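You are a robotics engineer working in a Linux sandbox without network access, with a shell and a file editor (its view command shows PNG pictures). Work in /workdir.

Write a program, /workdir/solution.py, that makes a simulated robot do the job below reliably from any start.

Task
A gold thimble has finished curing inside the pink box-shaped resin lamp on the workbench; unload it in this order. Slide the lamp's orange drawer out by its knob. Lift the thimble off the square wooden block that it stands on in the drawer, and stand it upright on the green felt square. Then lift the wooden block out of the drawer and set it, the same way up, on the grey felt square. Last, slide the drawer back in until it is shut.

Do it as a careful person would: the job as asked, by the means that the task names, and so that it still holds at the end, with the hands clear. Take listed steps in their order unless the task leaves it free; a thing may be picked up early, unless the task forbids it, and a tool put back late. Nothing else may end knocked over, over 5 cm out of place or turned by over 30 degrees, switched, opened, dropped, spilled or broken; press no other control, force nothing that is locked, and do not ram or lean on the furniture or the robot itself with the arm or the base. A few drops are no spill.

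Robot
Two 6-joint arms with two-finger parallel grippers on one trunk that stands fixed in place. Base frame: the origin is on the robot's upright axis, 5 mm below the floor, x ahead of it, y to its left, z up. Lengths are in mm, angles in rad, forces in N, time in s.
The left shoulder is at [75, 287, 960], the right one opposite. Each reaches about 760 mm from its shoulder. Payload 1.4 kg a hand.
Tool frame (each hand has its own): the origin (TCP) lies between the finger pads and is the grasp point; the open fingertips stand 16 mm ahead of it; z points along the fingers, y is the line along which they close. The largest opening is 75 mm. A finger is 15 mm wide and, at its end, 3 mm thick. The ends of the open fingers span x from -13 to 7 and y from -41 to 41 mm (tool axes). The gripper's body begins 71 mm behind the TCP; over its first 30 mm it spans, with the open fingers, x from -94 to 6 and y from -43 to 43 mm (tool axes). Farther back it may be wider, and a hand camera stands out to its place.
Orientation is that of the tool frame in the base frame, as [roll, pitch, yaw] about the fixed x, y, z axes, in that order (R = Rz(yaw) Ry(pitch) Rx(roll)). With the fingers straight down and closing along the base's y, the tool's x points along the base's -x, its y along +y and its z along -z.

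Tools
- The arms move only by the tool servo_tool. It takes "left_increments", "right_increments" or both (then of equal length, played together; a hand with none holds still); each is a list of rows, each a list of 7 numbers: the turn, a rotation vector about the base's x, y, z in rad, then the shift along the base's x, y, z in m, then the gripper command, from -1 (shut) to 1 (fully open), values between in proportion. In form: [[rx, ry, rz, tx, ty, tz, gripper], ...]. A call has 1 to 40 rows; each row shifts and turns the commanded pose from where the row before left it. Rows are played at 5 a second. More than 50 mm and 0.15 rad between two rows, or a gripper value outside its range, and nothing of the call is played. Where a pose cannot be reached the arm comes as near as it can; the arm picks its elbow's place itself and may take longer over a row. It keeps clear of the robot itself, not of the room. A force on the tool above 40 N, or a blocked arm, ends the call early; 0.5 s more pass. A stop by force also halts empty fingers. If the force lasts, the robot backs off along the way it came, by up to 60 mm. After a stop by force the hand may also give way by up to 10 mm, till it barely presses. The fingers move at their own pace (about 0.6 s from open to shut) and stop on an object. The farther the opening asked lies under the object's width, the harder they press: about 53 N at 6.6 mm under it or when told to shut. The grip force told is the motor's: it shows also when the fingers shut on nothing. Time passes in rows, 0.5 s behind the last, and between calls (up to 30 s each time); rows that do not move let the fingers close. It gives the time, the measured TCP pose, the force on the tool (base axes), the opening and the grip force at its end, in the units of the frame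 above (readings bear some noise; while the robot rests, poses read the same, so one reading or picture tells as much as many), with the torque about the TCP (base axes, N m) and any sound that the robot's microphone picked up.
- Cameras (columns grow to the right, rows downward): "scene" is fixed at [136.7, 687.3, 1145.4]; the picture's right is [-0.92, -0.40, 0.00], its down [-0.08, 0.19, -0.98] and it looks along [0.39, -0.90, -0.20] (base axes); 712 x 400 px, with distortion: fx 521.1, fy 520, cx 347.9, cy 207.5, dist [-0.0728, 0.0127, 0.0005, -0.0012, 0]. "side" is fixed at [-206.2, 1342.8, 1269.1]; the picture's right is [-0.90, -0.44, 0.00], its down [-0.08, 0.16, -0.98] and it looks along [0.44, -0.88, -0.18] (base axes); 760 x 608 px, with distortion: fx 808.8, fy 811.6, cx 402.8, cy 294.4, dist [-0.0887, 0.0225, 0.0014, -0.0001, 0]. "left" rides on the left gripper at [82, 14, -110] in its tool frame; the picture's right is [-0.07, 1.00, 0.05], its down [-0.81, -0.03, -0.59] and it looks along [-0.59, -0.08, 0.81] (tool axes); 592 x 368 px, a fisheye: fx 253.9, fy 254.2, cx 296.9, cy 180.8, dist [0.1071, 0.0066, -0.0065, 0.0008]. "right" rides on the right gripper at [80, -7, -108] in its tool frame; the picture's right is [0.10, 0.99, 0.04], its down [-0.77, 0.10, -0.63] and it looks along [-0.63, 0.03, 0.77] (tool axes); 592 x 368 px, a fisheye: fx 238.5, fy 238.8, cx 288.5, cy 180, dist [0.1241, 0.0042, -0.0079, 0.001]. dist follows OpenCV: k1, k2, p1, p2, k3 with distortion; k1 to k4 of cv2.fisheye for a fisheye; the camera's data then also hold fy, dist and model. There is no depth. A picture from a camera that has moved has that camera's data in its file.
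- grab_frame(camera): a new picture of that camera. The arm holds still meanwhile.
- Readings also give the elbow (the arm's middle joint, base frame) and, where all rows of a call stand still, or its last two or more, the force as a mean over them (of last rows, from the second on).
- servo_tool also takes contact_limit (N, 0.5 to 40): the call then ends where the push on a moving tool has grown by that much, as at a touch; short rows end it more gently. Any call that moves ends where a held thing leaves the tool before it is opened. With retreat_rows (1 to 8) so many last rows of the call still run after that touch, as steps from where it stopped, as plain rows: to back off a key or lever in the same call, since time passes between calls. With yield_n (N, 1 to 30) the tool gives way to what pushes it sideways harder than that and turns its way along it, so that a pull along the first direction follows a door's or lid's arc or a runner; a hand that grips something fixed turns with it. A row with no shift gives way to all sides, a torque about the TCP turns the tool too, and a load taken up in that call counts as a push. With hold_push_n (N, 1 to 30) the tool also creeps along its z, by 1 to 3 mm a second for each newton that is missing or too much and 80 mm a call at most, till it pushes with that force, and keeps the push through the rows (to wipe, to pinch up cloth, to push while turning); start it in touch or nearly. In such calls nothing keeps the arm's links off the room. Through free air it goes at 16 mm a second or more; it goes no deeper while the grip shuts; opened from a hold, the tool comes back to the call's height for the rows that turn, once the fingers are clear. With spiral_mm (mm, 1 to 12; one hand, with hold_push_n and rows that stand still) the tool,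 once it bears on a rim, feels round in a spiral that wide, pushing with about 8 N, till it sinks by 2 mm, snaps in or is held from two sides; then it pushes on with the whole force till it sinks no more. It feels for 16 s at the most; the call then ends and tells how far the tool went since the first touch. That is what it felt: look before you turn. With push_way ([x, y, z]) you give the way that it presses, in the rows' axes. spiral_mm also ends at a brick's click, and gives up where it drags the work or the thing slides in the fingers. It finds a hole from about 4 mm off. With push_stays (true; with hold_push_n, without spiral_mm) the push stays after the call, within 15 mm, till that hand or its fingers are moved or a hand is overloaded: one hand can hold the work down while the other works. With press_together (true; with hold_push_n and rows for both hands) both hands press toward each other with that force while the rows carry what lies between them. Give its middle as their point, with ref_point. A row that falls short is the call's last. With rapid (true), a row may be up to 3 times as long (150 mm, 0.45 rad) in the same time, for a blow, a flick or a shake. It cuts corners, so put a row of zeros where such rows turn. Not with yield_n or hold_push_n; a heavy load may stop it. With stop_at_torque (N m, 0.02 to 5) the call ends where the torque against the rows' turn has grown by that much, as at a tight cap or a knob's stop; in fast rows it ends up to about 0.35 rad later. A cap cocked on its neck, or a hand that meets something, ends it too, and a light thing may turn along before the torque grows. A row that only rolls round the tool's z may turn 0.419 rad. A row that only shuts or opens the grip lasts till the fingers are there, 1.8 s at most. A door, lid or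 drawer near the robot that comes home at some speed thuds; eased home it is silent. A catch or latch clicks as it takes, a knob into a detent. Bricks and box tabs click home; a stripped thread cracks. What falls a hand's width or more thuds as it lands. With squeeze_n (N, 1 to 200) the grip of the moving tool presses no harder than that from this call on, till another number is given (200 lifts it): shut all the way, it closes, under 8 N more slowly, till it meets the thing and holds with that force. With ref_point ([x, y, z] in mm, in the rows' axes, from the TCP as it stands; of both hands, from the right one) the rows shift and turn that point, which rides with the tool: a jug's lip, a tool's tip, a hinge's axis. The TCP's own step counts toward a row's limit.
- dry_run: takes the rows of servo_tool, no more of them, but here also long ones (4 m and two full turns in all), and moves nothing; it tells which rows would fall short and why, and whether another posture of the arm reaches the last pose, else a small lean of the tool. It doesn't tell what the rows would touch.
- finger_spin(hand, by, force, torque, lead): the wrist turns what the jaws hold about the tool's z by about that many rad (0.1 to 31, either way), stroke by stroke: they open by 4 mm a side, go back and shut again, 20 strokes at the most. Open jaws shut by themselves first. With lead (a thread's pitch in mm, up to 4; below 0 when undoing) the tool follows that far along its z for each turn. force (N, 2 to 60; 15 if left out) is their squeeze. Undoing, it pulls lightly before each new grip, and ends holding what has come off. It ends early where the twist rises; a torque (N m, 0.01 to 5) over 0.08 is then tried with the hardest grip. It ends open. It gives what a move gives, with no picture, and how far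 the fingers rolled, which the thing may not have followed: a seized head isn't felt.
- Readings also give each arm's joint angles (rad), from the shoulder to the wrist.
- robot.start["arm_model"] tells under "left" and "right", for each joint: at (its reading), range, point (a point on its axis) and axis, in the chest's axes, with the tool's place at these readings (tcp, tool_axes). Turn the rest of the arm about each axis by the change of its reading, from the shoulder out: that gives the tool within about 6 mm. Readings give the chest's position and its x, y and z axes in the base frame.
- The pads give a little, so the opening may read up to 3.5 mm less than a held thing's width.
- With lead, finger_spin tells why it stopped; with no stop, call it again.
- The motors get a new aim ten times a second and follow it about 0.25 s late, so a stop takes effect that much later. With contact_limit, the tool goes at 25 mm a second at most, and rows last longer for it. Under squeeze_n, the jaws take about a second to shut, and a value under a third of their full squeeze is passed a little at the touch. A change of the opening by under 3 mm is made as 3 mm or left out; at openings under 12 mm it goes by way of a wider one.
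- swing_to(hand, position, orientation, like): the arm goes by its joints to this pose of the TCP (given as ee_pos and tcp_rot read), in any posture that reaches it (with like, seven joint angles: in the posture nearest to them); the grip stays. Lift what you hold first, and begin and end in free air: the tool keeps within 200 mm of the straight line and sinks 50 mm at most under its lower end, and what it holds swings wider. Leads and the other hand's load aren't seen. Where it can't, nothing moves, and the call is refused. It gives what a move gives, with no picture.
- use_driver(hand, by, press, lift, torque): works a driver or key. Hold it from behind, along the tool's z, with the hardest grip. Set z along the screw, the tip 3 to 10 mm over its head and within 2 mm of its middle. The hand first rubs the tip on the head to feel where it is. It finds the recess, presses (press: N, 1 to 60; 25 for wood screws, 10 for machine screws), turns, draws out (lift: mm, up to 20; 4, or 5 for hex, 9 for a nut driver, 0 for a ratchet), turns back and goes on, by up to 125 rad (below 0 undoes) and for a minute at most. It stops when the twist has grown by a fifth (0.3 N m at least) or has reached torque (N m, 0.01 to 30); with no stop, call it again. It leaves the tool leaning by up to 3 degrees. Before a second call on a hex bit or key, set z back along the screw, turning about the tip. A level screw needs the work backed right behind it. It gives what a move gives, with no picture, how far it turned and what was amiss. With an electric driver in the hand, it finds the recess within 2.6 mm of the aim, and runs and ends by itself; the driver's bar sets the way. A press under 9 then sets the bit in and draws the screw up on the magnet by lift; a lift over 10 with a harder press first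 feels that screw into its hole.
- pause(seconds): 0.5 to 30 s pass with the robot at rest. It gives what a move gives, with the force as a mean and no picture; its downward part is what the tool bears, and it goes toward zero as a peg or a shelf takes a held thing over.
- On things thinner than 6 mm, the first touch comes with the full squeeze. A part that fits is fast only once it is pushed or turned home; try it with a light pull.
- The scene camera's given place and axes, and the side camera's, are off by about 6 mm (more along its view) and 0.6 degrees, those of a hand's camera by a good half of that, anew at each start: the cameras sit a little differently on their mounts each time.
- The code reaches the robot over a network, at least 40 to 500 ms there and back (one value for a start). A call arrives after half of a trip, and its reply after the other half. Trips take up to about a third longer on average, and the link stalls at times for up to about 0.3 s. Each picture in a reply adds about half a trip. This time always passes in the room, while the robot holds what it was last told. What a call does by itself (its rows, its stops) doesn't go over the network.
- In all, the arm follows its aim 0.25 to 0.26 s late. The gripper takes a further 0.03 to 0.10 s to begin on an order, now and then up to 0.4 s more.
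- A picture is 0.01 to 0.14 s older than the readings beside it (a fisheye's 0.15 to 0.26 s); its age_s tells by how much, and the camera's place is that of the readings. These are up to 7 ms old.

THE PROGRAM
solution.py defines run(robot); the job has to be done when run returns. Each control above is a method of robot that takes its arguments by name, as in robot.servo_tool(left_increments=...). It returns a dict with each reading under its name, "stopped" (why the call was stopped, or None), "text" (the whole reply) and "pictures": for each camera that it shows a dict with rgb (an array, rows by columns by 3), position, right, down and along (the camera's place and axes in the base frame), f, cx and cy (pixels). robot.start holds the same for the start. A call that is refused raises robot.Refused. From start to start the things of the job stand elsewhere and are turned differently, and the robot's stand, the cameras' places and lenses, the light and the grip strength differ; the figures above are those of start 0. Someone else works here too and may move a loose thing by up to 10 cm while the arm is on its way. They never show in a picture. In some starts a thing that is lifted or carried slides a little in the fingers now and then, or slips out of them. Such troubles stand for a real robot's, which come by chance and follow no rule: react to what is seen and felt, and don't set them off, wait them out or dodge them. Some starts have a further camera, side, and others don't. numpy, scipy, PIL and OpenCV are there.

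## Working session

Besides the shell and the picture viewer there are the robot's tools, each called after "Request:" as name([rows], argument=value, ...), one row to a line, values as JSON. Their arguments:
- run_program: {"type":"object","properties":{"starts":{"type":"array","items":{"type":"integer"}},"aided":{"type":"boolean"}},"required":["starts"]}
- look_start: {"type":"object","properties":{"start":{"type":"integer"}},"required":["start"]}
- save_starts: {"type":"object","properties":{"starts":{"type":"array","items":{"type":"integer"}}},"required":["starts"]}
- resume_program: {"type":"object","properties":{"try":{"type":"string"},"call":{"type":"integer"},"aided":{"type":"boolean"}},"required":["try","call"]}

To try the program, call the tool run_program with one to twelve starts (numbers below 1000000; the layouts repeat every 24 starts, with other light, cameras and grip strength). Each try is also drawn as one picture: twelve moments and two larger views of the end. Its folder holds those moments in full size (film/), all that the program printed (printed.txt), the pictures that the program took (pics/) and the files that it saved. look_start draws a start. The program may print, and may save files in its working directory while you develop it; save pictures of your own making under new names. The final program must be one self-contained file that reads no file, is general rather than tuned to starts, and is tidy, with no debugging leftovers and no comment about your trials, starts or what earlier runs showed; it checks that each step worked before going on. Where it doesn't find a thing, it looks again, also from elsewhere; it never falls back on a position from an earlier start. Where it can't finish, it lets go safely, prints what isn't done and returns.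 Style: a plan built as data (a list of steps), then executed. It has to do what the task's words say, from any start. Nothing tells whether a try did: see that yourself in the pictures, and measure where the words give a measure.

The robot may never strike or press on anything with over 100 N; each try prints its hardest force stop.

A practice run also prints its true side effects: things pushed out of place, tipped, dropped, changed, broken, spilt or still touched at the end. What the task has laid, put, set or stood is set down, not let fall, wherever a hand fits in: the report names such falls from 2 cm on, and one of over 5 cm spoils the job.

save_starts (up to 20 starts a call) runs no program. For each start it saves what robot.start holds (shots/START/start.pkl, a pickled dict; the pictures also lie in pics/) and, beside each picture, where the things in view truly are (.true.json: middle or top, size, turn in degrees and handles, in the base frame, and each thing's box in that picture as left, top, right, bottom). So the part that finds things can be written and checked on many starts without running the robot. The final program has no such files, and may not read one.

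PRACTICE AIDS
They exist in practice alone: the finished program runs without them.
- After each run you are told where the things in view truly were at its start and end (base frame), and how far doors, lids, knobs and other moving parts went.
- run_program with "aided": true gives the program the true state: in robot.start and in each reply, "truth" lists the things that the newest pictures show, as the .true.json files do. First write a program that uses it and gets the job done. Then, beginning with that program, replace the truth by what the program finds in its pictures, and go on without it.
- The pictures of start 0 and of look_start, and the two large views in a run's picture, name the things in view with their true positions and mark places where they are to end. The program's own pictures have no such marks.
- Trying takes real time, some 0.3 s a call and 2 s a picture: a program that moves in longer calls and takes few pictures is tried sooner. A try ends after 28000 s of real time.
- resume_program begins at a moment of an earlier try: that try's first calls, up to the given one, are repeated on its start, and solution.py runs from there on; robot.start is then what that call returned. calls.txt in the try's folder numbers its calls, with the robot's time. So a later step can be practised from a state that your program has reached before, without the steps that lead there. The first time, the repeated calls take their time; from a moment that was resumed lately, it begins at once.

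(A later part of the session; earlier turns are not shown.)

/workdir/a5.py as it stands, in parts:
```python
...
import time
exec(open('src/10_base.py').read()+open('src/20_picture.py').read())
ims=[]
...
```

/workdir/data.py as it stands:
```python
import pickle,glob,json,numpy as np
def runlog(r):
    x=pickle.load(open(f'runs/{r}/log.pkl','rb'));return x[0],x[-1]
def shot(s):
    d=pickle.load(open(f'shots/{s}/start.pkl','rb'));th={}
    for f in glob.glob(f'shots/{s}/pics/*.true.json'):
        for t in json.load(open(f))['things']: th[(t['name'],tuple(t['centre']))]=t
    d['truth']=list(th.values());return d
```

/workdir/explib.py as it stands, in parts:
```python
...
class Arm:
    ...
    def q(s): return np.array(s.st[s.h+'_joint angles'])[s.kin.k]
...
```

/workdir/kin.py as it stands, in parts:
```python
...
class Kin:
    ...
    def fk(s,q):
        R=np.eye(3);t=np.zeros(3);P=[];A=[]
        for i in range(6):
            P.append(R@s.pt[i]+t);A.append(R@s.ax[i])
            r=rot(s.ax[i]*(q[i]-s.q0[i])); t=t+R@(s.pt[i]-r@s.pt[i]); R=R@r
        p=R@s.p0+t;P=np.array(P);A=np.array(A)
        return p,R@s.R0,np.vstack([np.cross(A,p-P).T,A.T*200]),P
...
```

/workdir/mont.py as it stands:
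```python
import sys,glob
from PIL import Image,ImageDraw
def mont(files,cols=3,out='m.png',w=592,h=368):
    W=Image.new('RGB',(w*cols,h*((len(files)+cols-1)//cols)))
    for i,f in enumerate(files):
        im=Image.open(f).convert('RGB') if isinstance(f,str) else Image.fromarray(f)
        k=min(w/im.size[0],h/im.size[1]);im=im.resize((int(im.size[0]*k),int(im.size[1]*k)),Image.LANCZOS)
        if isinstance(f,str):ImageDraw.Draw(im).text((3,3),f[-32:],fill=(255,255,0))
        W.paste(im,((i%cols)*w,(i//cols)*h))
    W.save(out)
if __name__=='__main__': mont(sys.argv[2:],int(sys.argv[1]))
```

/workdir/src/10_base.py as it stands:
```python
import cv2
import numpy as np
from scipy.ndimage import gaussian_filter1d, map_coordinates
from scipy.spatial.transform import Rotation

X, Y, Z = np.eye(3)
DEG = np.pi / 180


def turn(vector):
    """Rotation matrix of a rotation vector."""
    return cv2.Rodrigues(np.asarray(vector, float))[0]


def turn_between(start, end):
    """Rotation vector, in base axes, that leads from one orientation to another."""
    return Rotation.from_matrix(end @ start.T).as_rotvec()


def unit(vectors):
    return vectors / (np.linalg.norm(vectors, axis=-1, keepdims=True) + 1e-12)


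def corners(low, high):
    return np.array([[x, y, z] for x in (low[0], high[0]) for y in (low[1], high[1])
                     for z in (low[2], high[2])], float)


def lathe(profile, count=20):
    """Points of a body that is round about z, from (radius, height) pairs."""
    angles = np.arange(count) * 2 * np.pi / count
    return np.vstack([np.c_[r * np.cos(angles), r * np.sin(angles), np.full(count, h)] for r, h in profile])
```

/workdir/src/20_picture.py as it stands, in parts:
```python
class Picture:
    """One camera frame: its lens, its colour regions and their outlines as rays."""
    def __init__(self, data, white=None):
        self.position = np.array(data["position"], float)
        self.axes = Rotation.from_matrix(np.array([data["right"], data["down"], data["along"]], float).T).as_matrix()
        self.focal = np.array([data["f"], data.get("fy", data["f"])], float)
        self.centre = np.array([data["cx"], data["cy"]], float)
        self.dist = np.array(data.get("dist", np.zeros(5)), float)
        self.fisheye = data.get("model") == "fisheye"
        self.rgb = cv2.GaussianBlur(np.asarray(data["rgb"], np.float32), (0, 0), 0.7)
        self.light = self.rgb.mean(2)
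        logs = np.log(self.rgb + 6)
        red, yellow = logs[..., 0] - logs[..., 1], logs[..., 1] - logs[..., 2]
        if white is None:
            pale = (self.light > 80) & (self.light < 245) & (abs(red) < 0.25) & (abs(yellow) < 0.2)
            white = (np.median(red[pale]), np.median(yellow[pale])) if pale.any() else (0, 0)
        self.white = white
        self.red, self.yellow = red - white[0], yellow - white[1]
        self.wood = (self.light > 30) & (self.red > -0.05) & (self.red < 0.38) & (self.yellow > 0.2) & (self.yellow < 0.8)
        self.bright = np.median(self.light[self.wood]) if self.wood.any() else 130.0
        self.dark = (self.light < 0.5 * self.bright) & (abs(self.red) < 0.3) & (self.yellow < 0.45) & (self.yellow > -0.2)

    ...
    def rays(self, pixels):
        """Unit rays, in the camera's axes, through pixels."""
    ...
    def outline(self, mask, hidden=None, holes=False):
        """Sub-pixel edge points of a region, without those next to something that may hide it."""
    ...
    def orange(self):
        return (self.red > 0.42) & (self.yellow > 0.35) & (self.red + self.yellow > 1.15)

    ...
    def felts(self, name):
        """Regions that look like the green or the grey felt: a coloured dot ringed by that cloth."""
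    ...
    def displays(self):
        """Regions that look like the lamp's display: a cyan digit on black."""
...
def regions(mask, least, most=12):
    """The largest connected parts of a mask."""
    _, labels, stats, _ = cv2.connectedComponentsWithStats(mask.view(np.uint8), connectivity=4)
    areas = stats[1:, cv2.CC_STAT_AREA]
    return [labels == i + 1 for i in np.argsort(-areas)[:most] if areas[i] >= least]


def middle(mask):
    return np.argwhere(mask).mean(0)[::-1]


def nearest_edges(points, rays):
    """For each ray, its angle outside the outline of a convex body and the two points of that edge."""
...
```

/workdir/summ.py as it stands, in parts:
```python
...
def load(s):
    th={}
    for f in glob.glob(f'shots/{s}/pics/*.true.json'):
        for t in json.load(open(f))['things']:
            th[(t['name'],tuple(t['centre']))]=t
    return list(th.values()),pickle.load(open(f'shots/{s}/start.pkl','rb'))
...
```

View /workdir/m.png

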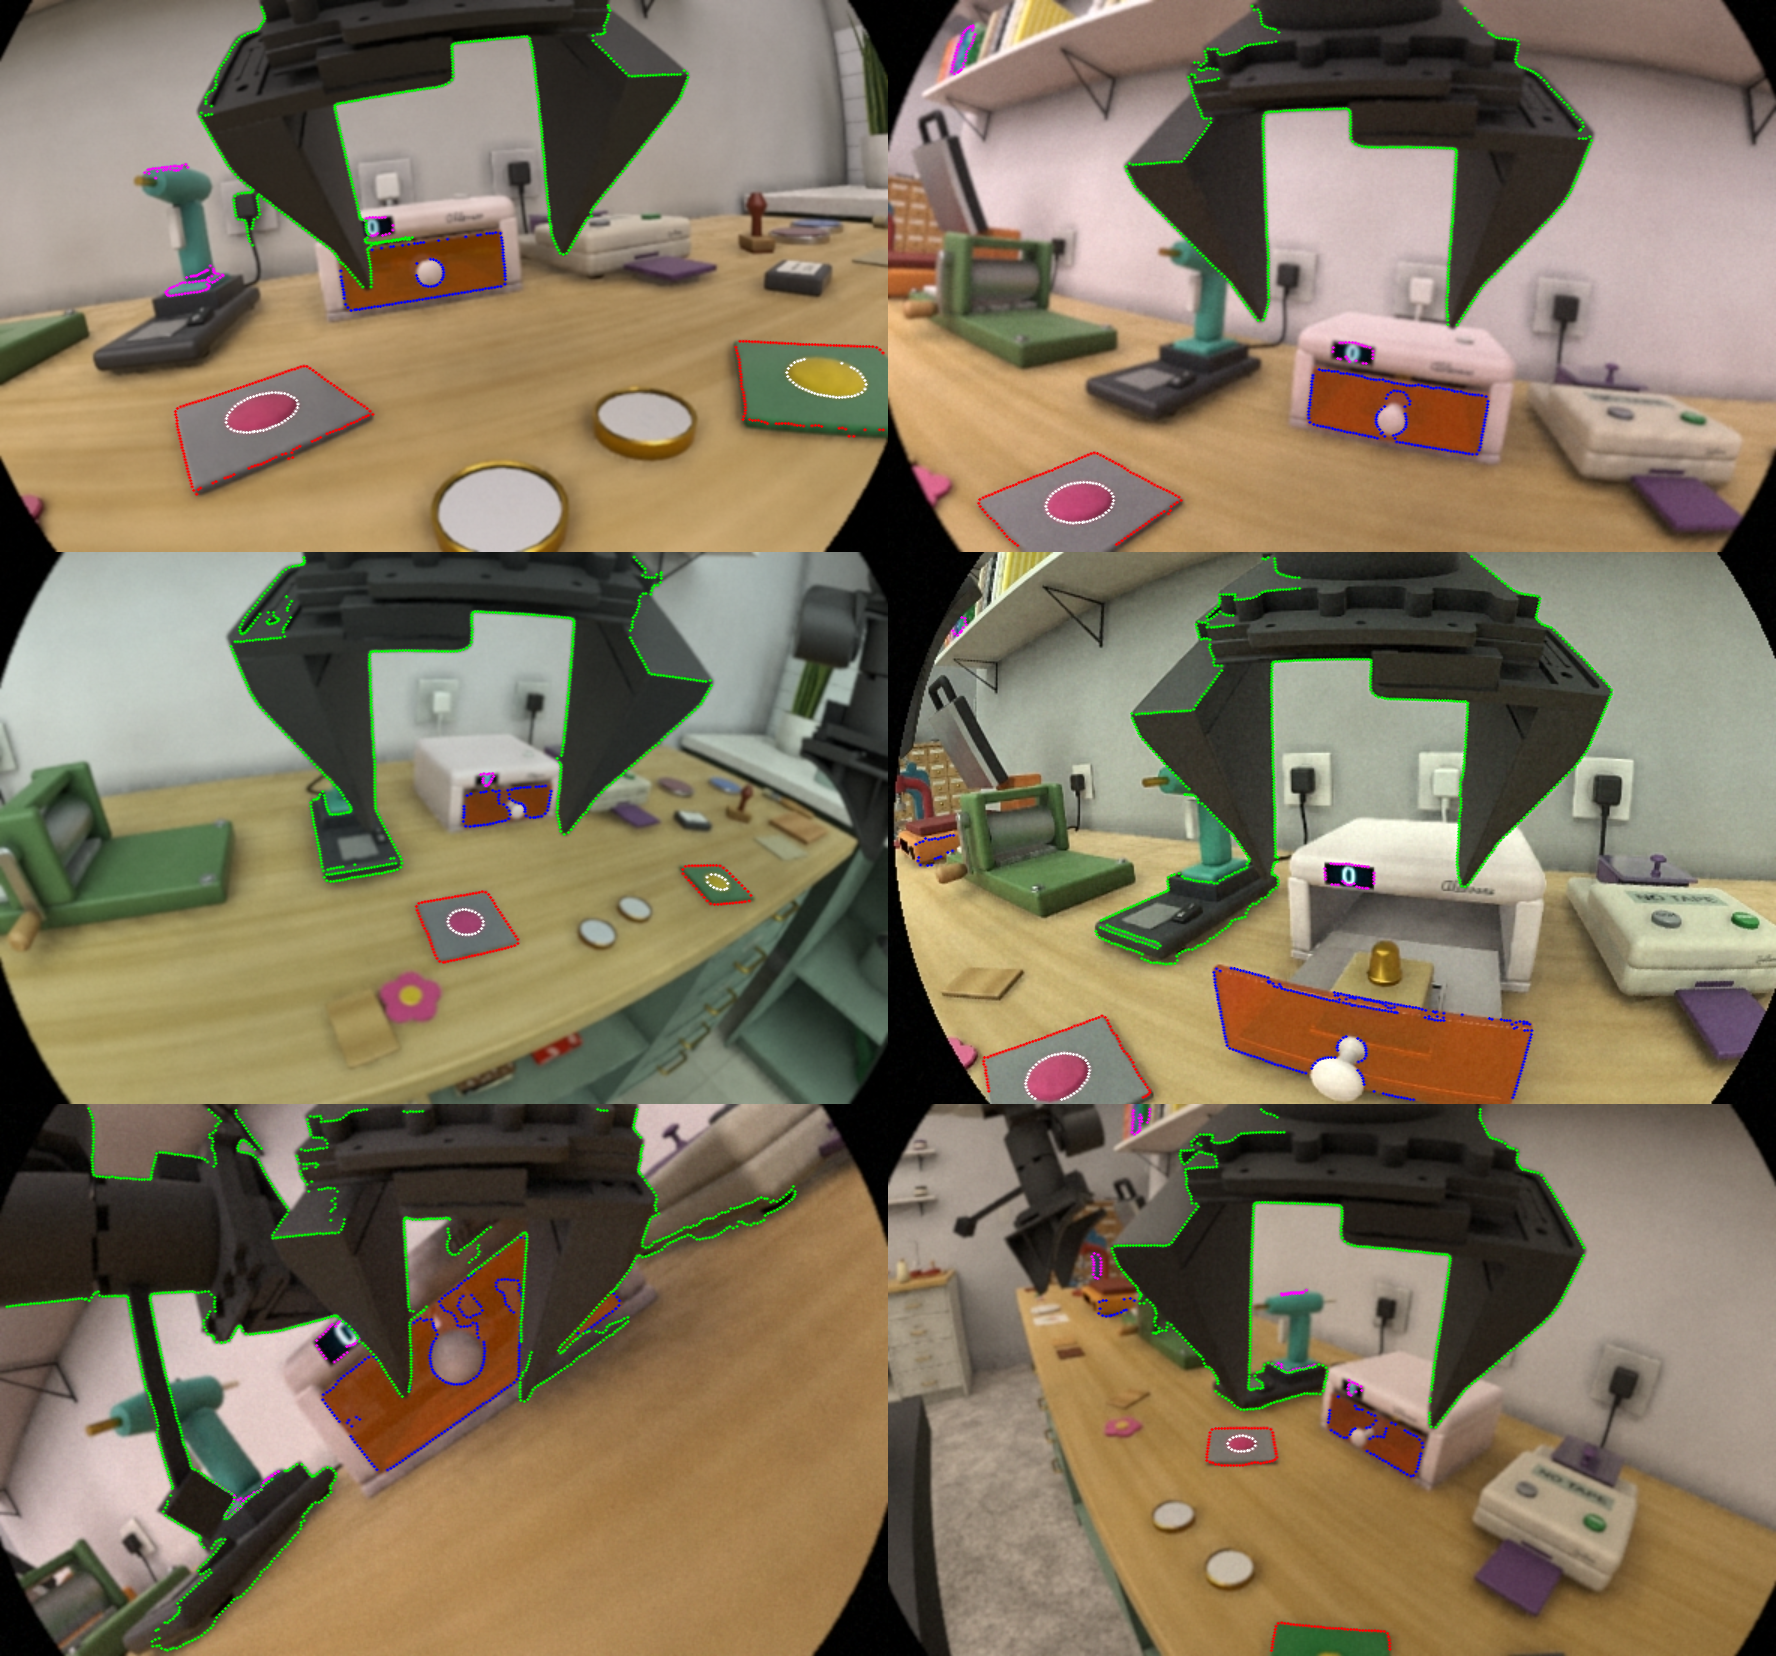

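```bash
cd /workdir; python3 - <<'E'
s=open('src/20_picture.py').read()
s=s.replace("return (self.red > 0.42) & (self.yellow > 0.35) & (self.red + self.yellow > 1.15)","return (self.red > 0.38) & (self.yellow > 0.1) & (self.red + self.yellow > 0.75)")
s=s.replace("(abs(self.red) < 0.3) & (self.yellow < 0.45) & (self.yellow > -0.2)","(abs(self.red - 0.08) < 0.3) & (abs(self.yellow - 0.15) < 0.35)")
open('src/20_picture.py','w').write(s)
E
cat > cal.py <<'E'
from data import *
from mont import mont
import time
exec(open('src/10_base.py').read()+open('src/20_picture.py').read())
np.set_printoptions(linewidth=200,suppress=True,precision=1)
S0=dict(pu=25,pt=3,pw=72,pz0=8,pz1=58,kr=10.8,kt=6,ku=0,kz=35,du=24,dv=48,dz=76,dw=16,dh=8,ft=3,fw=40,dr=18,dt=2.5)
def ell(r,t):return lathe([(r*np.cos(a),t*np.sin(a)) for a in np.radians([-75,-50,-25,0,25,50,75])],24)
def model(S,truth):
    tr=[t for t in truth if t['name']=='resin lamp tray'][0];u=-unit(np.array(tr['axis']));F=np.array([u,np.cross(Z,u),Z])
    o=(np.array(tr['handles'][0])-35*Z);b=o+u*tr['now']
    M={'plate':corners([S['pu'],-S['pw'],S['pz0']],[S['pu']+S['pt'],S['pw'],S['pz1']])@F+o,
       'knob':(ell(S['kr'],S['kt'])[:,[2,0,1]]+[S['ku'],0,S['kz']])@F+o,
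       'display':corners([S['du'],S['dv']-S['dw'],S['dz']-S['dh']],[S['du']+.1,S['dv']+S['dw'],S['dz']+S['dh']])@F+b}
    fe=sorted([t for t in truth if t['name']=='felt patch'],key=lambda t:t['centre'][1])
    for n,t in zip(('green','grey'),fe):
        c=np.r_[t['centre'][:2],o[2]];R=turn(Z*t['yaw']*DEG)
        M[n]=corners([-S['fw'],-S['fw'],0],[S['fw'],S['fw'],S['ft']])@R.T+c
        M[n+' dot']=lathe([(S['dr']*np.cos(a),S['ft']+S['dt']*np.sin(a)) for a in np.radians([0,25,50,75])],24)+c
    return M
def pose(P,x):
    R=turn(x[3:]*DEG);return P.tcp+R@(P.position-P.tcp)+x[:3],R@P.axes
def res(P,x,M):
    p,R=pose(P,x);out=[]
    for n,r in P.obs.items():
        d=nearest_edges((M[n]-p)@R,r)[0]
        if n=='plate':d=np.maximum(d,-nearest_edges((M['knob']-p)@R,r)[0])
        out.append(d*250)
    return np.concatenate(out)
def prep(runs):
  pics=[]
  for r in runs:
    LOG,st=runlog(r)
    for i,o in enumerate(LOG):
        c,d=list(o['pictures'].items())[0]
        if c not in('left','right') or len([t for t in o['truth'] if t['name']=='felt patch'])<2:continue
        P=Picture(d);P.tcp=np.array(o['last'][c+'_ee_pos']);P.o=o;P.id=(r,c,i,o['tag']);P.truth=o['truth'];M=model(S0,P.truth);P.obs={};A=[];B=[];P.st=st
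        def pick(n,cands,tol,x):
            p,R=pose(P,x);e=unit(unit((M[n]-p)@R).mean(0))
            if not cands:return None
            rr=[P.rays([middle(m)])[0] for m in cands];k=np.argmax([q@e for q in rr])
            if rr[k]@e>np.cos(tol*DEG):A.append(rr[k]);B.append(e);return k
        x=np.zeros(6);cs=regions(P.orange(),100);k=pick('plate',cs,15,x)
        if k is None:continue
        P.obs['plate']=P.rays(P.outline(cs[k],P.dark,True))
        for n in('green','grey'):
            cs=P.felts(n);k=pick(n,[m[0] for m in cs],10,x)
            if k is not None:P.obs[n]=P.rays(P.outline(cs[k][1],P.dark));P.obs[n+' dot']=P.rays(P.outline(cs[k][0],P.dark))
        x[3:]=P.axes@np.cross(A,B).mean(0)/DEG
        for sc in(8,6,4,3,2,2,1.5,1,1,1):
            r0=res(P,x,M);J=np.array([(res(P,x+e*0.02,M)-r0)/0.02 for e in np.eye(6)]).T;w=1/(1+(r0/sc)**2)**2
            x-=np.linalg.solve(J.T@(J*w[:,None])+np.eye(6)*0.3,J.T@(w*r0)+x*0.1)
        cs=P.displays();k=pick('display',cs,2,x)
        if k is not None:P.obs['display']=P.rays(P.outline(cs[k],P.dark))
        P.x=x;P.inl=(abs(r0)<1.5).mean()
        if P.inl>0.45:pics.append(P)
  return pics
if __name__=='__main__':
    pics=prep(['004_start0','004_start3','004_start7','005_start1','006_start18','006_start2','006_start11','006_start13'])
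    K=list(S0);s=np.array([S0[k] for k in K],float);ns=len(K)
    for it,sc in enumerate((2,2,1.5,1.5,1,1,1,1)):
        H=np.eye(ns+6*len(pics))*0.05;g=np.zeros(len(H))
        for i,P in enumerate(pics):
            M=model(dict(zip(K,s)),P.truth);r0=res(P,P.x,M)
            J=np.array([(res(P,P.x,model(dict(zip(K,s+e*0.02)),P.truth))-r0)/0.02 for e in np.eye(ns)]+[(res(P,P.x+e*0.01,M)-r0)/0.01 for e in np.eye(6)]).T
            w=1/(1+(r0/sc)**2)**2;ix=np.r_[:ns,ns+6*i:ns+6*i+6];H[np.ix_(ix,ix)]+=J.T@(J*w[:,None]);g[ix]+=J.T@(w*r0);P.med=np.median(abs(r0))
        d=-np.linalg.solve(H,g);s+=d[:ns]
        for i,P in enumerate(pics):P.x=P.x+d[ns+6*i:ns+6*i+6]
    print({k:round(float(v),1) for k,v in zip(K,s)})
    pickle.dump([(P.id,P.x,P.med,list(P.obs),P.o['last'],P.st['arm_model']) for P in pics],open('pnp.pkl','wb'))
    for P in sorted(pics,key=lambda P:P.id):
        if P.id[0] in('004_start7','005_start1') or (P.id[0]=='006_start2' and P.id[2]<8):print(*P.id,P.tcp.round(),P.x,round(P.med,2),len(P.obs))
E
time python3 cal.py
```

```text
{'pu': 21.5, 'pt': 2.2, 'pw': 71.2, 'pz0': 8.2, 'pz1': 58.4, 'kr': 11.1, 'kt': 6.2, 'ku': 1.4, 'kz': 34.3, 'du': 26.2, 'dv': 42.5, 'dz': 75.4, 'dw': 15.5, 'dh': 7.5, 'ft': 4.0, 'fw': 39.0, 'dr': 17.9, 'dt': 4.8}
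004_start7 left 0  [ 379.  259. 1055.] [-2.9 -1.5  4.7 -4.1 -2.7  1.9] 0.21 6
004_start7 left 2  [500.  32. 923.] [-6.4 -4.3  4.7 -4.2 -0.9  2.5] 0.19 5
004_start7 left 3  [450.  88. 988.] [-9.6 -4.4  7.2 -4.8 -1.   0.9] 0.19 5
004_start7 left 4  [585. 139. 980.] [-6.9 -4.6  6.3 -4.3 -1.8  1.1] 0.21 2
004_start7 left 5  [ 544.  162. 1005.] [-14.9  -6.7   9.9  -3.3  -2.5   2.3] 0.46 4
004_start7 left 6  [492.  54. 935.] [-8.9 -7.1  9.1 -4.7 -0.5  1.7] 0.27 4
004_start7 left 7  [ 555.   68. 1010.] [-7.1 -3.   9.4 -5.  -0.6 -0.8] 0.27 2
004_start7 left 8  [511.  44. 979.] [-6.8 -5.6  5.4 -4.5 -1.2  1.9] 0.23 6
004_start7 left 9  [457.  24. 972.] [-7.2 -6.8  4.4 -4.2 -0.7  2.6] 0.18 5
004_start7 left 10  [ 385.  260. 1060.] [-2.9 -1.3  5.4 -4.1 -2.7  1.7] 0.19 6
004_start7 right 1  [ 380. -263. 1057.] [ 1.5 -1.4 -6.9  0.1  2.4  5.4] 0.28 6
004_start7 right 11  [449. -70. 920.] [  5.  -10.5 -14.3  -4.4   2.    4.9] 0.27 6
004_start7 right 12  [ 442.   75. 1019.] [  9.  -20.  -15.5  -5.2   2.4   6.5] 0.21 4
004_start7 right 13  [ 525.   64. 1006.] [  5.1  -9.9 -15.   -5.8   3.9   4.9] 0.16 2
004_start7 right 15  [ 512.    0. 1003.] [  8.9 -16.6 -14.3  -3.8   4.    6.5] 0.42 4
004_start7 right 16  [540. -45. 974.] [  3.3  -8.4 -17.2  -5.    3.2   4.8] 0.26 4
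004_start7 right 17  [489. -67. 921.] [  3.2 -12.3 -14.9  -4.9   3.6   4.8] 0.29 5
004_start7 right 18  [544.  24. 969.] [  8.5 -12.3 -14.   -5.    3.9   4.8] 0.74 4
004_start7 right 19  [ 378. -258. 1054.] [ 1.6 -1.1 -7.4  0.   2.4  5.4] 0.27 6
005_start1 left 0 survey [ 381.  240. 1048.] [-2.8  2.7 -0.5 -0.1 -1.8 -0.3] 0.26 6
005_start1 left 2 knob far [522.   2. 970.] [-4.7 -0.4 -0.7 -0.1 -0.6 -0.2] 0.11 2
005_start1 left 3 knob near [569.   7. 922.] [-3.8  1.  -0.6 -0.2 -0.2 -0.2] 0.09 1
005_start1 left 4 knob at [594.   9. 898.] [-5.3 -1.5 -0.9 -0.1 -1.  -0.4] 0.17 1
005_start1 left 5 knob held [596.  10. 896.] [-4.7 -0.9 -1.5  0.1 -1.5 -0.9] 0.17 1
005_start1 left 7 pulled [499.  -1. 896.] [-4.1  0.5 -2.1 -0.  -0.7 -0.5] 0.21 3
005_start1 left 8 pulled [478.   2. 897.] [-4.   0.7 -2.1 -0.3 -0.9 -0.7] 0.3 5
005_start1 left 9 open [459.  -2. 961.] [-6.   0.  -2.4 -0.2 -0.9 -0.6] 0.22 6
005_start1 left 10 open [ 486.    2. 1006.] [-12.1  -1.1  -2.   -1.   -3.8  -1.7] 0.24 3
005_start1 left 11 open [ 379.  242. 1047.] [-1.7  1.4 -0.  -0.2 -1.6 -0.5] 0.21 6
005_start1 left 19 thimble at [ 379.  242. 1047.] [-2.   1.5 -0.2 -0.2 -1.5 -0.5] 0.22 6
005_start1 left 24 thimble low [ 379.  242. 1047.] [-2.6  1.1 -1.4 -0.3 -1.8 -0.4] 0.26 6
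005_start1 left 29 before [ 379.  242. 1047.] [-2.8  1.6 -4.  -0.8 -2.1 -0.3] 0.21 4
005_start1 left 30 printing block far [ 434. -200.  966.] [ 0.5  7.6 -6.8 -0.7 -0.2  0.8] 0.17 1
005_start1 left 31 printing block near [ 442. -222.  969.] [-6.3  6.7 -2.6 -1.3  1.   0.2] 0.19 1
005_start1 right 1 survey [ 378. -240. 1049.] [-1.9  1.3 -5.8  2.3 -0.6  0.7] 0.21 6
005_start1 right 6 knob held [ 378. -240. 1049.] [-1.7  1.1 -5.9  2.3 -0.6  0.7] 0.18 5
005_start1 right 12 open [ 378. -240. 1049.] [-1.7  1.2 -5.9  2.3 -0.6  0.7] 0.21 6
005_start1 right 15 before [ 378. -240. 1049.] [-1.8  1.2 -5.9  2.3 -0.6  0.6] 0.22 6
005_start1 right 16 thimble far [507.   4. 985.] [-1.  -5.2 -8.1  1.8  0.1  1.4] 0.26 4
005_start1 right 17 thimble near [542.   6. 947.] [ 0.9 -4.9 -7.4  2.  -0.1  1.5] 0.34 3
005_start1 right 18 thimble at [554.   9. 912.] [-0.4 -3.4 -6.9  0.9  0.7  0.7] 0.27 3
005_start1 right 20 thimble held [549.   8. 912.] [-0.8 -2.9 -6.7  1.   0.7  1. ] 0.26 3
005_start1 right 21 thimble lifted [551.   6. 953.] [ 0.1 -4.2 -7.4  2.  -0.7  1.8] 0.4 4
005_start1 right 22 thimble over [ 436. -229.  952.] [-2.1  0.9 -4.3  1.7 -0.1  0.9] 0.18 6
005_start1 right 23 thimble low [ 455. -226.  911.] [-2.  -2.4 -5.1  1.4  0.3  0.8] 0.3 6
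005_start1 right 25 thimble down [ 456. -226.  912.] [-2.1 -0.8 -3.3  1.5  0.1  0.8] 0.29 6
005_start1 right 26 thimble released [ 456. -225.  911.] [-1.7 -1.1 -3.5  1.6  0.1  0.7] 0.24 6
005_start1 right 27 thimble after [ 446. -222.  986.] [-0.  -0.3 -5.4  1.8 -0.3  1.1] 0.26 4
005_start1 right 28 thimble park [ 379. -241. 1049.] [-1.8  1.4 -5.4  2.3 -0.7  0.5] 0.21 6
006_start2 left 0 survey [ 378.  240. 1049.] [ -0.2   1.9 -11.8   0.1   6.4   1.8] 0.18 6
006_start2 right 1 survey [ 380. -241. 1050.] [-10.4  -3.7   6.   -0.2  -3.1  -0.2] 0.22 6
006_start2 right 4 knob far [ 502. -130.  929.] [-14.6  -7.1  10.    1.   -2.7   2.1] 0.46 4
006_start2 right 5 knob near [ 562. -116.  913.] [-16.    1.6  10.3   0.3  -2.4   0.5] 0.27 2
006_start2 right 7 knob held [ 593. -105.  893.] [-14.9  -0.9   9.4   0.3  -2.9   0.7] 0.1 1
real	0m31.345s
user	0m30.938s
sys	0m1.274s
```

```bash
cd /workdir
cut -c1-200 runs/006_start18/printed.txt | grep -v "^park\|^ *$\|still press" | sed "s/('block[^)]*), //; s/, ('imble.*//" | tail -14; cut -c1-200 runs/006_start13/printed.txt | grep -v "^park\|^ *$\|still press" | tail -4|cut -c1-150; cat > a6.py <<'E'
import pickle,numpy as np
from kin import *
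np.set_printoptions(linewidth=200,suppress=True,precision=1)
D=pickle.load(open('pnp.pkl','rb'));G={}
for d in D:
    if len(d[3])>=4 and d[2]<0.35:G.setdefault(d[0][:2],[]).append(d)
for (r,h),L in G.items():
    if len(L)<6:continue
    k=Kin(L[0][5][h],np.array([0,0,960.]));A=[];b=[]
    for _,x,_,_,last,_ in L:
        q=np.array(last[h+'_joint angles'])[k.k];p,R,J,P=k.fk(q);J=np.vstack([J[:3]*np.pi/180,J[3:]/200])
        lev=[np.hypot(*(P[5]-P[j])[:2])/300 for j in(1,2,3)]
        A.append(np.c_[J,J[:,1:4]*lev,np.vstack([R,0*R]),np.vstack([0*R,R])]);b.append(x)
    W=np.tile([1,1,1,3,3,3],len(L));A=np.vstack(A);b=np.concatenate(b)
    pr=1/np.r_[[3]*6,[1]*3,[3.5]*3,[.35]*3]
    x=np.linalg.lstsq(np.vstack([A*W[:,None],np.diag(pr)]),np.r_[b*W,0*pr],rcond=None)[0]
    print(r,h,len(L),x,(A@x-b).reshape(-1,6).std(0))
E
python3 a6.py
```

```text
  fix right t 27.4 [630.  10. 899.] err [-1.9 -0.4 -5.2] [-0.2  0.7  0.1] F [2.3, 1.9, 1.7] w 45.1
grip 21.6 25.8 [-3.6, -0.4, 1.6]
pull right t 32.9 [600.  11. 899.] err [ 7.2 -3.4 -3.3] [ 0.1 -0.5 -1. ] F [11.2, 4.1, -2.5] w 21.6
     holder [ 39.03634288 -14.60690812  -4.58491854] [-1.1, 0.6, 10.3]
      TRUTH [(' lamp', [721.0, 0.0, 906.0], -92.0, 0), (' tray', [685.0, 1.0, 880.0], 0.1, None)
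pull right t 35.5 [560.  13. 899.] err [ 3.8 -7.4 -3.5] [-0.6 -0.1 -2. ] F [8.2, 2.2, -3.4] w 21.6
     holder [ 39.03634288 -14.60690812  -4.58491854] [-0.9, 0.4, 8.5]
      TRUTH [(' lamp', [693.0, -7.0, 906.0], -94.0, 0), (' tray', [642.0, -4.0, 880.0], 15.6, None)
pull right t 37.6 [531.  14. 899.] err [ 0.9 -6.7 -3.7] [-1.   0.9 -0.9] F [9.2, 1.9, -3.8] w 21.6
     holder [ 39.03634288 -14.60690812  -4.58491854] [0.1, -1.0, 9.7]
      TRUTH [(' lamp', [693.0, -7.0, 906.0], -94.0, 0), (' tray', [610.0, -2.0, 880.0], 47.3, None)
grip 49.6 0.0 [5.4, 2.6, -2.4]
 right t 41.3 [498.  -9. 933.] err [ 1.6 -0.8  7.8] [ 0.2 -0.6  0. ] F [5.4, 3.0, -0.5] w 74.6
EXC TypeError("unsupported operand type(s) for -: 'NoneType' and 'float'")
      TRUTH [('block', [577.0, 55.0, 877.0], -89.0, 0), (' lamp', [705.0, 58.0, 897.0], -89.0, 0), (' tray', [571.0, 55.0, 871.0], 98.5, None), ('imbl
grip 50.2 0.0 [4.4, 3.2, -3.3]
 right t 33.9 [475.  20. 931.] err [0.8 4.2 9.4] [ 1.2 -0.4  1. ] F [6.8, 4.3, -2.0] w 75.0
EXC TypeError("unsupported operand type(s) for -: 'NoneType' and 'float'")
004_start0 left 9 [-0.2 -1.4  1.5 -0.7 -1.3  1.4  0.7 -0.6  0.3  2.  -0.5 -0.3 -0.1 -0.4 -0. ] [1.  1.6 0.8 0.3 0.1 0.4]
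004_start0 right 9 [ 0.8 -1.7  1.7 -1.5  1.9  2.1  0.3  0.1  0.8 -5.4 -0.4  3.1  0.3 -0.7  0. ] [1.5 2.  0.9 0.3 0.1 0.4]
004_start3 left 7 [ 0.1 -0.9  0.4 -0.3  0.1  4.3  0.2  0.6  0.6  2.   2.6  1.1 -0.4 -0.4 -0.1] [2.1 1.1 1.1 0.2 0.1 0.3]
004_start3 right 8 [ 0.2 -2.6  3.1 -2.4 -0.2  1.3  0.8 -1.1 -0.1  4.7 -3.2  2.8  0.1 -0.6  0. ] [1.1 1.5 1.4 0.1 0.3 0.3]
004_start7 left 7 [ 0.4 -3.1  2.7 -2.7 -2.1  3.6  1.1 -1.   0.1  6.1  5.9 -4.  -0.2 -0.3 -0.1] [1.  1.4 1.5 0.4 0.3 0.4]
004_start7 right 6 [-1.3  1.3 -1.9  2.6 -3.2 -6.2 -0.1  1.3  0.9 -4.8 -2.8  4.7 -0.1 -0.2 -0.1] [0.7 4.3 0.8 0.3 0.3 0.6]
005_start1 left 7 [ 0.2 -2.1  1.3 -1.7 -0.1 -0.3  0.8  0.3  0.   3.3  1.3 -0.8 -0.1 -0.4 -0. ] [0.8 0.5 1.3 0.2 0.2 0.2]
005_start1 right 11 [-0.8 -1.7  1.6 -0.4 -2.5 -0.4  0.6 -0.4 -0.   1.7 -2.2  5.3  0.1 -0.3  0. ] [0.7 0.9 1.1 0.2 0.3 0.2]
006_start2 right 7 [ 0.1 -5.3  3.9 -3.2  0.3 -0.3  2.  -0.7 -0.2  6.4  0.9 -6.5  0.   0.2 -0. ] [0.6 0.7 1.9 0.2 0.4 0.4]
```

```bash
cd /workdir && ls && cat src/10_base.py src/20_picture.py
```

```text
a1.py
a2.py
a3.py
a4.py
a5.py
a6.py
cal.py
cam.py
data.py
exp2.py
explib.py
kin.py
m.png
m2.png
mont.py
pics
pnp.pkl
reach.py
runs
shots
show.py
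solution.py
src
start0
summ.py
tr.py
import cv2
import numpy as np
from scipy.ndimage import gaussian_filter1d, map_coordinates
from scipy.spatial.transform import Rotation

X, Y, Z = np.eye(3)
DEG = np.pi / 180


def turn(vector):
    """Rotation matrix of a rotation vector."""
    return cv2.Rodrigues(np.asarray(vector, float))[0]


def turn_between(start, end):
    """Rotation vector, in base axes, that leads from one orientation to another."""
    return Rotation.from_matrix(end @ start.T).as_rotvec()


def unit(vectors):
    return vectors / (np.linalg.norm(vectors, axis=-1, keepdims=True) + 1e-12)


def corners(low, high):
    return np.array([[x, y, z] for x in (low[0], high[0]) for y in (low[1], high[1])
                     for z in (low[2], high[2])], float)


def lathe(profile, count=20):
    """Points of a body that is round about z, from (radius, height) pairs."""
    angles = np.arange(count) * 2 * np.pi / count
    return np.vstack([np.c_[r * np.cos(angles), r * np.sin(angles), np.full(count, h)] for r, h in profile])


class Picture:
    """One camera frame: its lens, its colour regions and their outlines as rays."""

    def __init__(self, data, white=None):
        self.position = np.array(data["position"], float)
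        self.axes = Rotation.from_matrix(np.array([data["right"], data["down"], data["along"]], float).T).as_matrix()
        self.focal = np.array([data["f"], data.get("fy", data["f"])], float)
        self.centre = np.array([data["cx"], data["cy"]], float)
        self.dist = np.array(data.get("dist", np.zeros(5)), float)
        self.fisheye = data.get("model") == "fisheye"
        self.rgb = cv2.GaussianBlur(np.asarray(data["rgb"], np.float32), (0, 0), 0.7)
        self.light = self.rgb.mean(2)
        logs = np.log(self.rgb + 6)
        red, yellow = logs[..., 0] - logs[..., 1], logs[..., 1] - logs[..., 2]
        if white is None:
            pale = (self.light > 80) & (self.light < 245) & (abs(red) < 0.25) & (abs(yellow) < 0.2)
            white = (np.median(red[pale]), np.median(yellow[pale])) if pale.any() else (0, 0)
        self.white = white
        self.red, self.yellow = red - white[0], yellow - white[1]
        self.wood = (self.light > 30) & (self.red > -0.05) & (self.red < 0.38) & (self.yellow > 0.2) & (self.yellow < 0.8)
        self.bright = np.median(self.light[self.wood]) if self.wood.any() else 130.0
        self.dark = (self.light < 0.5 * self.bright) & (abs(self.red - 0.08) < 0.3) & (abs(self.yellow - 0.15) < 0.35)

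    def pixels(self, points):
        """Pixels of points that are given in the camera's axes."""
        points = np.atleast_2d(points)
        if self.fisheye:
            off = np.hypot(points[:, 0], points[:, 1]) + 1e-9
            angle = np.arctan2(off, points[:, 2])
            radius = angle * np.polyval(np.r_[self.dist[3::-1], 1], np.minimum(angle, 1.4) ** 2)
            return points[:, :2] * (radius / off)[:, None] * self.focal + self.centre
        x, y = (points[:, :2] / np.maximum(points[:, 2:], 1e-3)).T
        k1, k2, p1, p2, k3 = self.dist
        square = x * x + y * y
        gain = np.polyval([k3, k2, k1, 1], square)
        return np.c_[x * gain + 2 * p1 * x * y + p2 * (square + 2 * x * x),
                     y * gain + p1 * (square + 2 * y * y) + 2 * p2 * x * y] * self.focal + self.centre

    def rays(self, pixels):
        """Unit rays, in the camera's axes, through pixels."""
        pixels = np.asarray(pixels, float).reshape(-1, 1, 2)
        if not len(pixels):
            return np.zeros((0, 3))
        matrix = np.array([[self.focal[0], 0, self.centre[0]], [0, self.focal[1], self.centre[1]], [0, 0, 1]])
        undistort = cv2.fisheye.undistortPoints if self.fisheye else cv2.undistortPoints
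        flat = undistort(pixels, matrix, self.dist).reshape(-1, 2)
        return unit(np.c_[flat, np.ones(len(flat))])

    def outline(self, mask, hidden=None, holes=False):
        """Sub-pixel edge points of a region, without those next to something that may hide it."""
        height, width = mask.shape
        found = [np.zeros((0, 2))]
        steps = np.arange(-3, 3.01, 0.5)
        mode = cv2.RETR_LIST if holes else cv2.RETR_EXTERNAL
        for contour in cv2.findContours(mask.astype(np.uint8), mode, cv2.CHAIN_APPROX_NONE)[0]:
            if len(contour) < 14:
                continue
            points = gaussian_filter1d(contour[:, 0].astype(float), 1.5, axis=0, mode="wrap")
            along = unit(np.roll(points, -1, 0) - np.roll(points, 1, 0))[::2]
            points, outward = points[::2], np.c_[-along[:, 1], along[:, 0]]
            probes = (points[:, None] + outward[:, None] * steps[:, None]).transpose(2, 0, 1)[::-1]
            colour = np.stack([map_coordinates(self.rgb[..., c], probes, order=1, mode="nearest") for c in range(3)], -1)
            change = colour[:, -1] - colour[:, 0]
            slope = np.maximum(np.einsum("psc,pc->ps", np.diff(colour, axis=1), unit(change)), 0) ** 3
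            shift = slope @ (steps[1:] - 0.25) / (slope.sum(1) + 1e-9)
            keep = (np.linalg.norm(change, axis=1) > 14) & (abs(shift) < 2.2)
            keep &= (points > 3).all(1) & (points < (width - 4, height - 4)).all(1)
            if hidden is not None:
                keep &= ~map_coordinates(hidden.view(np.uint8), probes[:, :, -1], order=0, mode="nearest").astype(bool)
            found.append((points + outward * shift[:, None])[keep])
        return np.vstack(found)

    def orange(self):
        return (self.red > 0.38) & (self.yellow > 0.1) & (self.red + self.yellow > 0.75)

    def gold(self):
        return (self.yellow > 0.8) & (self.red > -0.1) & (self.red < 0.42)

    def felts(self, name):
        """Regions that look like the green or the grey felt: a coloured dot ringed by that cloth."""
        if name == "green":
            dots, cloth = self.gold(), (self.red < -0.2) & (self.yellow > 0.15)
        else:
            dots = (self.red > 0.5) & (self.yellow < -0.12)
            cloth = (abs(self.red) < 0.2) & (abs(self.yellow) < 0.17)
        found = []
        for dot in regions(dots, 12):
            ring = grown(dot, 4) & ~grown(dot, 2)
            if cloth[ring].mean() < 0.4:
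                continue
            level = np.median(self.light[ring & cloth])
            whole = cloth & (self.light > 0.55 * level) & (self.light < 1.5 * level) | grown(dot, 2)
            if level > (0.2 if name == "green" else 0.42) * self.bright:
                found += [(dot, region) for region in regions(whole, 40) if region[dot].any()]
        return found

    def displays(self):
        """Regions that look like the lamp's display: a cyan digit on black."""
        found = []
        for digit in regions((self.red < -0.2) & (self.yellow < 0.02) & (self.light > 0.6 * self.bright), 6):
            whole = (self.light < 0.55 * self.bright) & (self.red + self.yellow < -0.12) | grown(digit, 2)
            found += [region for region in regions(whole, 2 * digit.sum()) if region[digit].any()]
        return found


def grown(mask, by):
    kernel = cv2.getStructuringElement(cv2.MORPH_ELLIPSE, (2 * by + 1, 2 * by + 1))
    return cv2.dilate(mask.view(np.uint8), kernel).view(bool)


def regions(mask, least, most=12):
    """The largest connected parts of a mask."""
    _, labels, stats, _ = cv2.connectedComponentsWithStats(mask.view(np.uint8), connectivity=4)
    areas = stats[1:, cv2.CC_STAT_AREA]
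    return [labels == i + 1 for i in np.argsort(-areas)[:most] if areas[i] >= least]


def middle(mask):
    return np.argwhere(mask).mean(0)[::-1]


def nearest_edges(points, rays):
    """For each ray, its angle outside the outline of a convex body and the two points of that edge."""
    ahead = unit(unit(points).sum(0))
    side = unit(np.cross(ahead, Y))
    flat = points @ np.c_[side, np.cross(ahead, side)] / np.maximum(points @ ahead, 1)[:, None]
    first = cv2.convexHull((flat * 1000).astype(np.float32), clockwise=True, returnPoints=False)[:, 0]
    second = np.roll(first, -1)
    outside = rays @ unit(np.cross(points[first], points[second])).T
    edge = outside.argmax(1)
    return outside.max(1), first[edge], second[edge]
```

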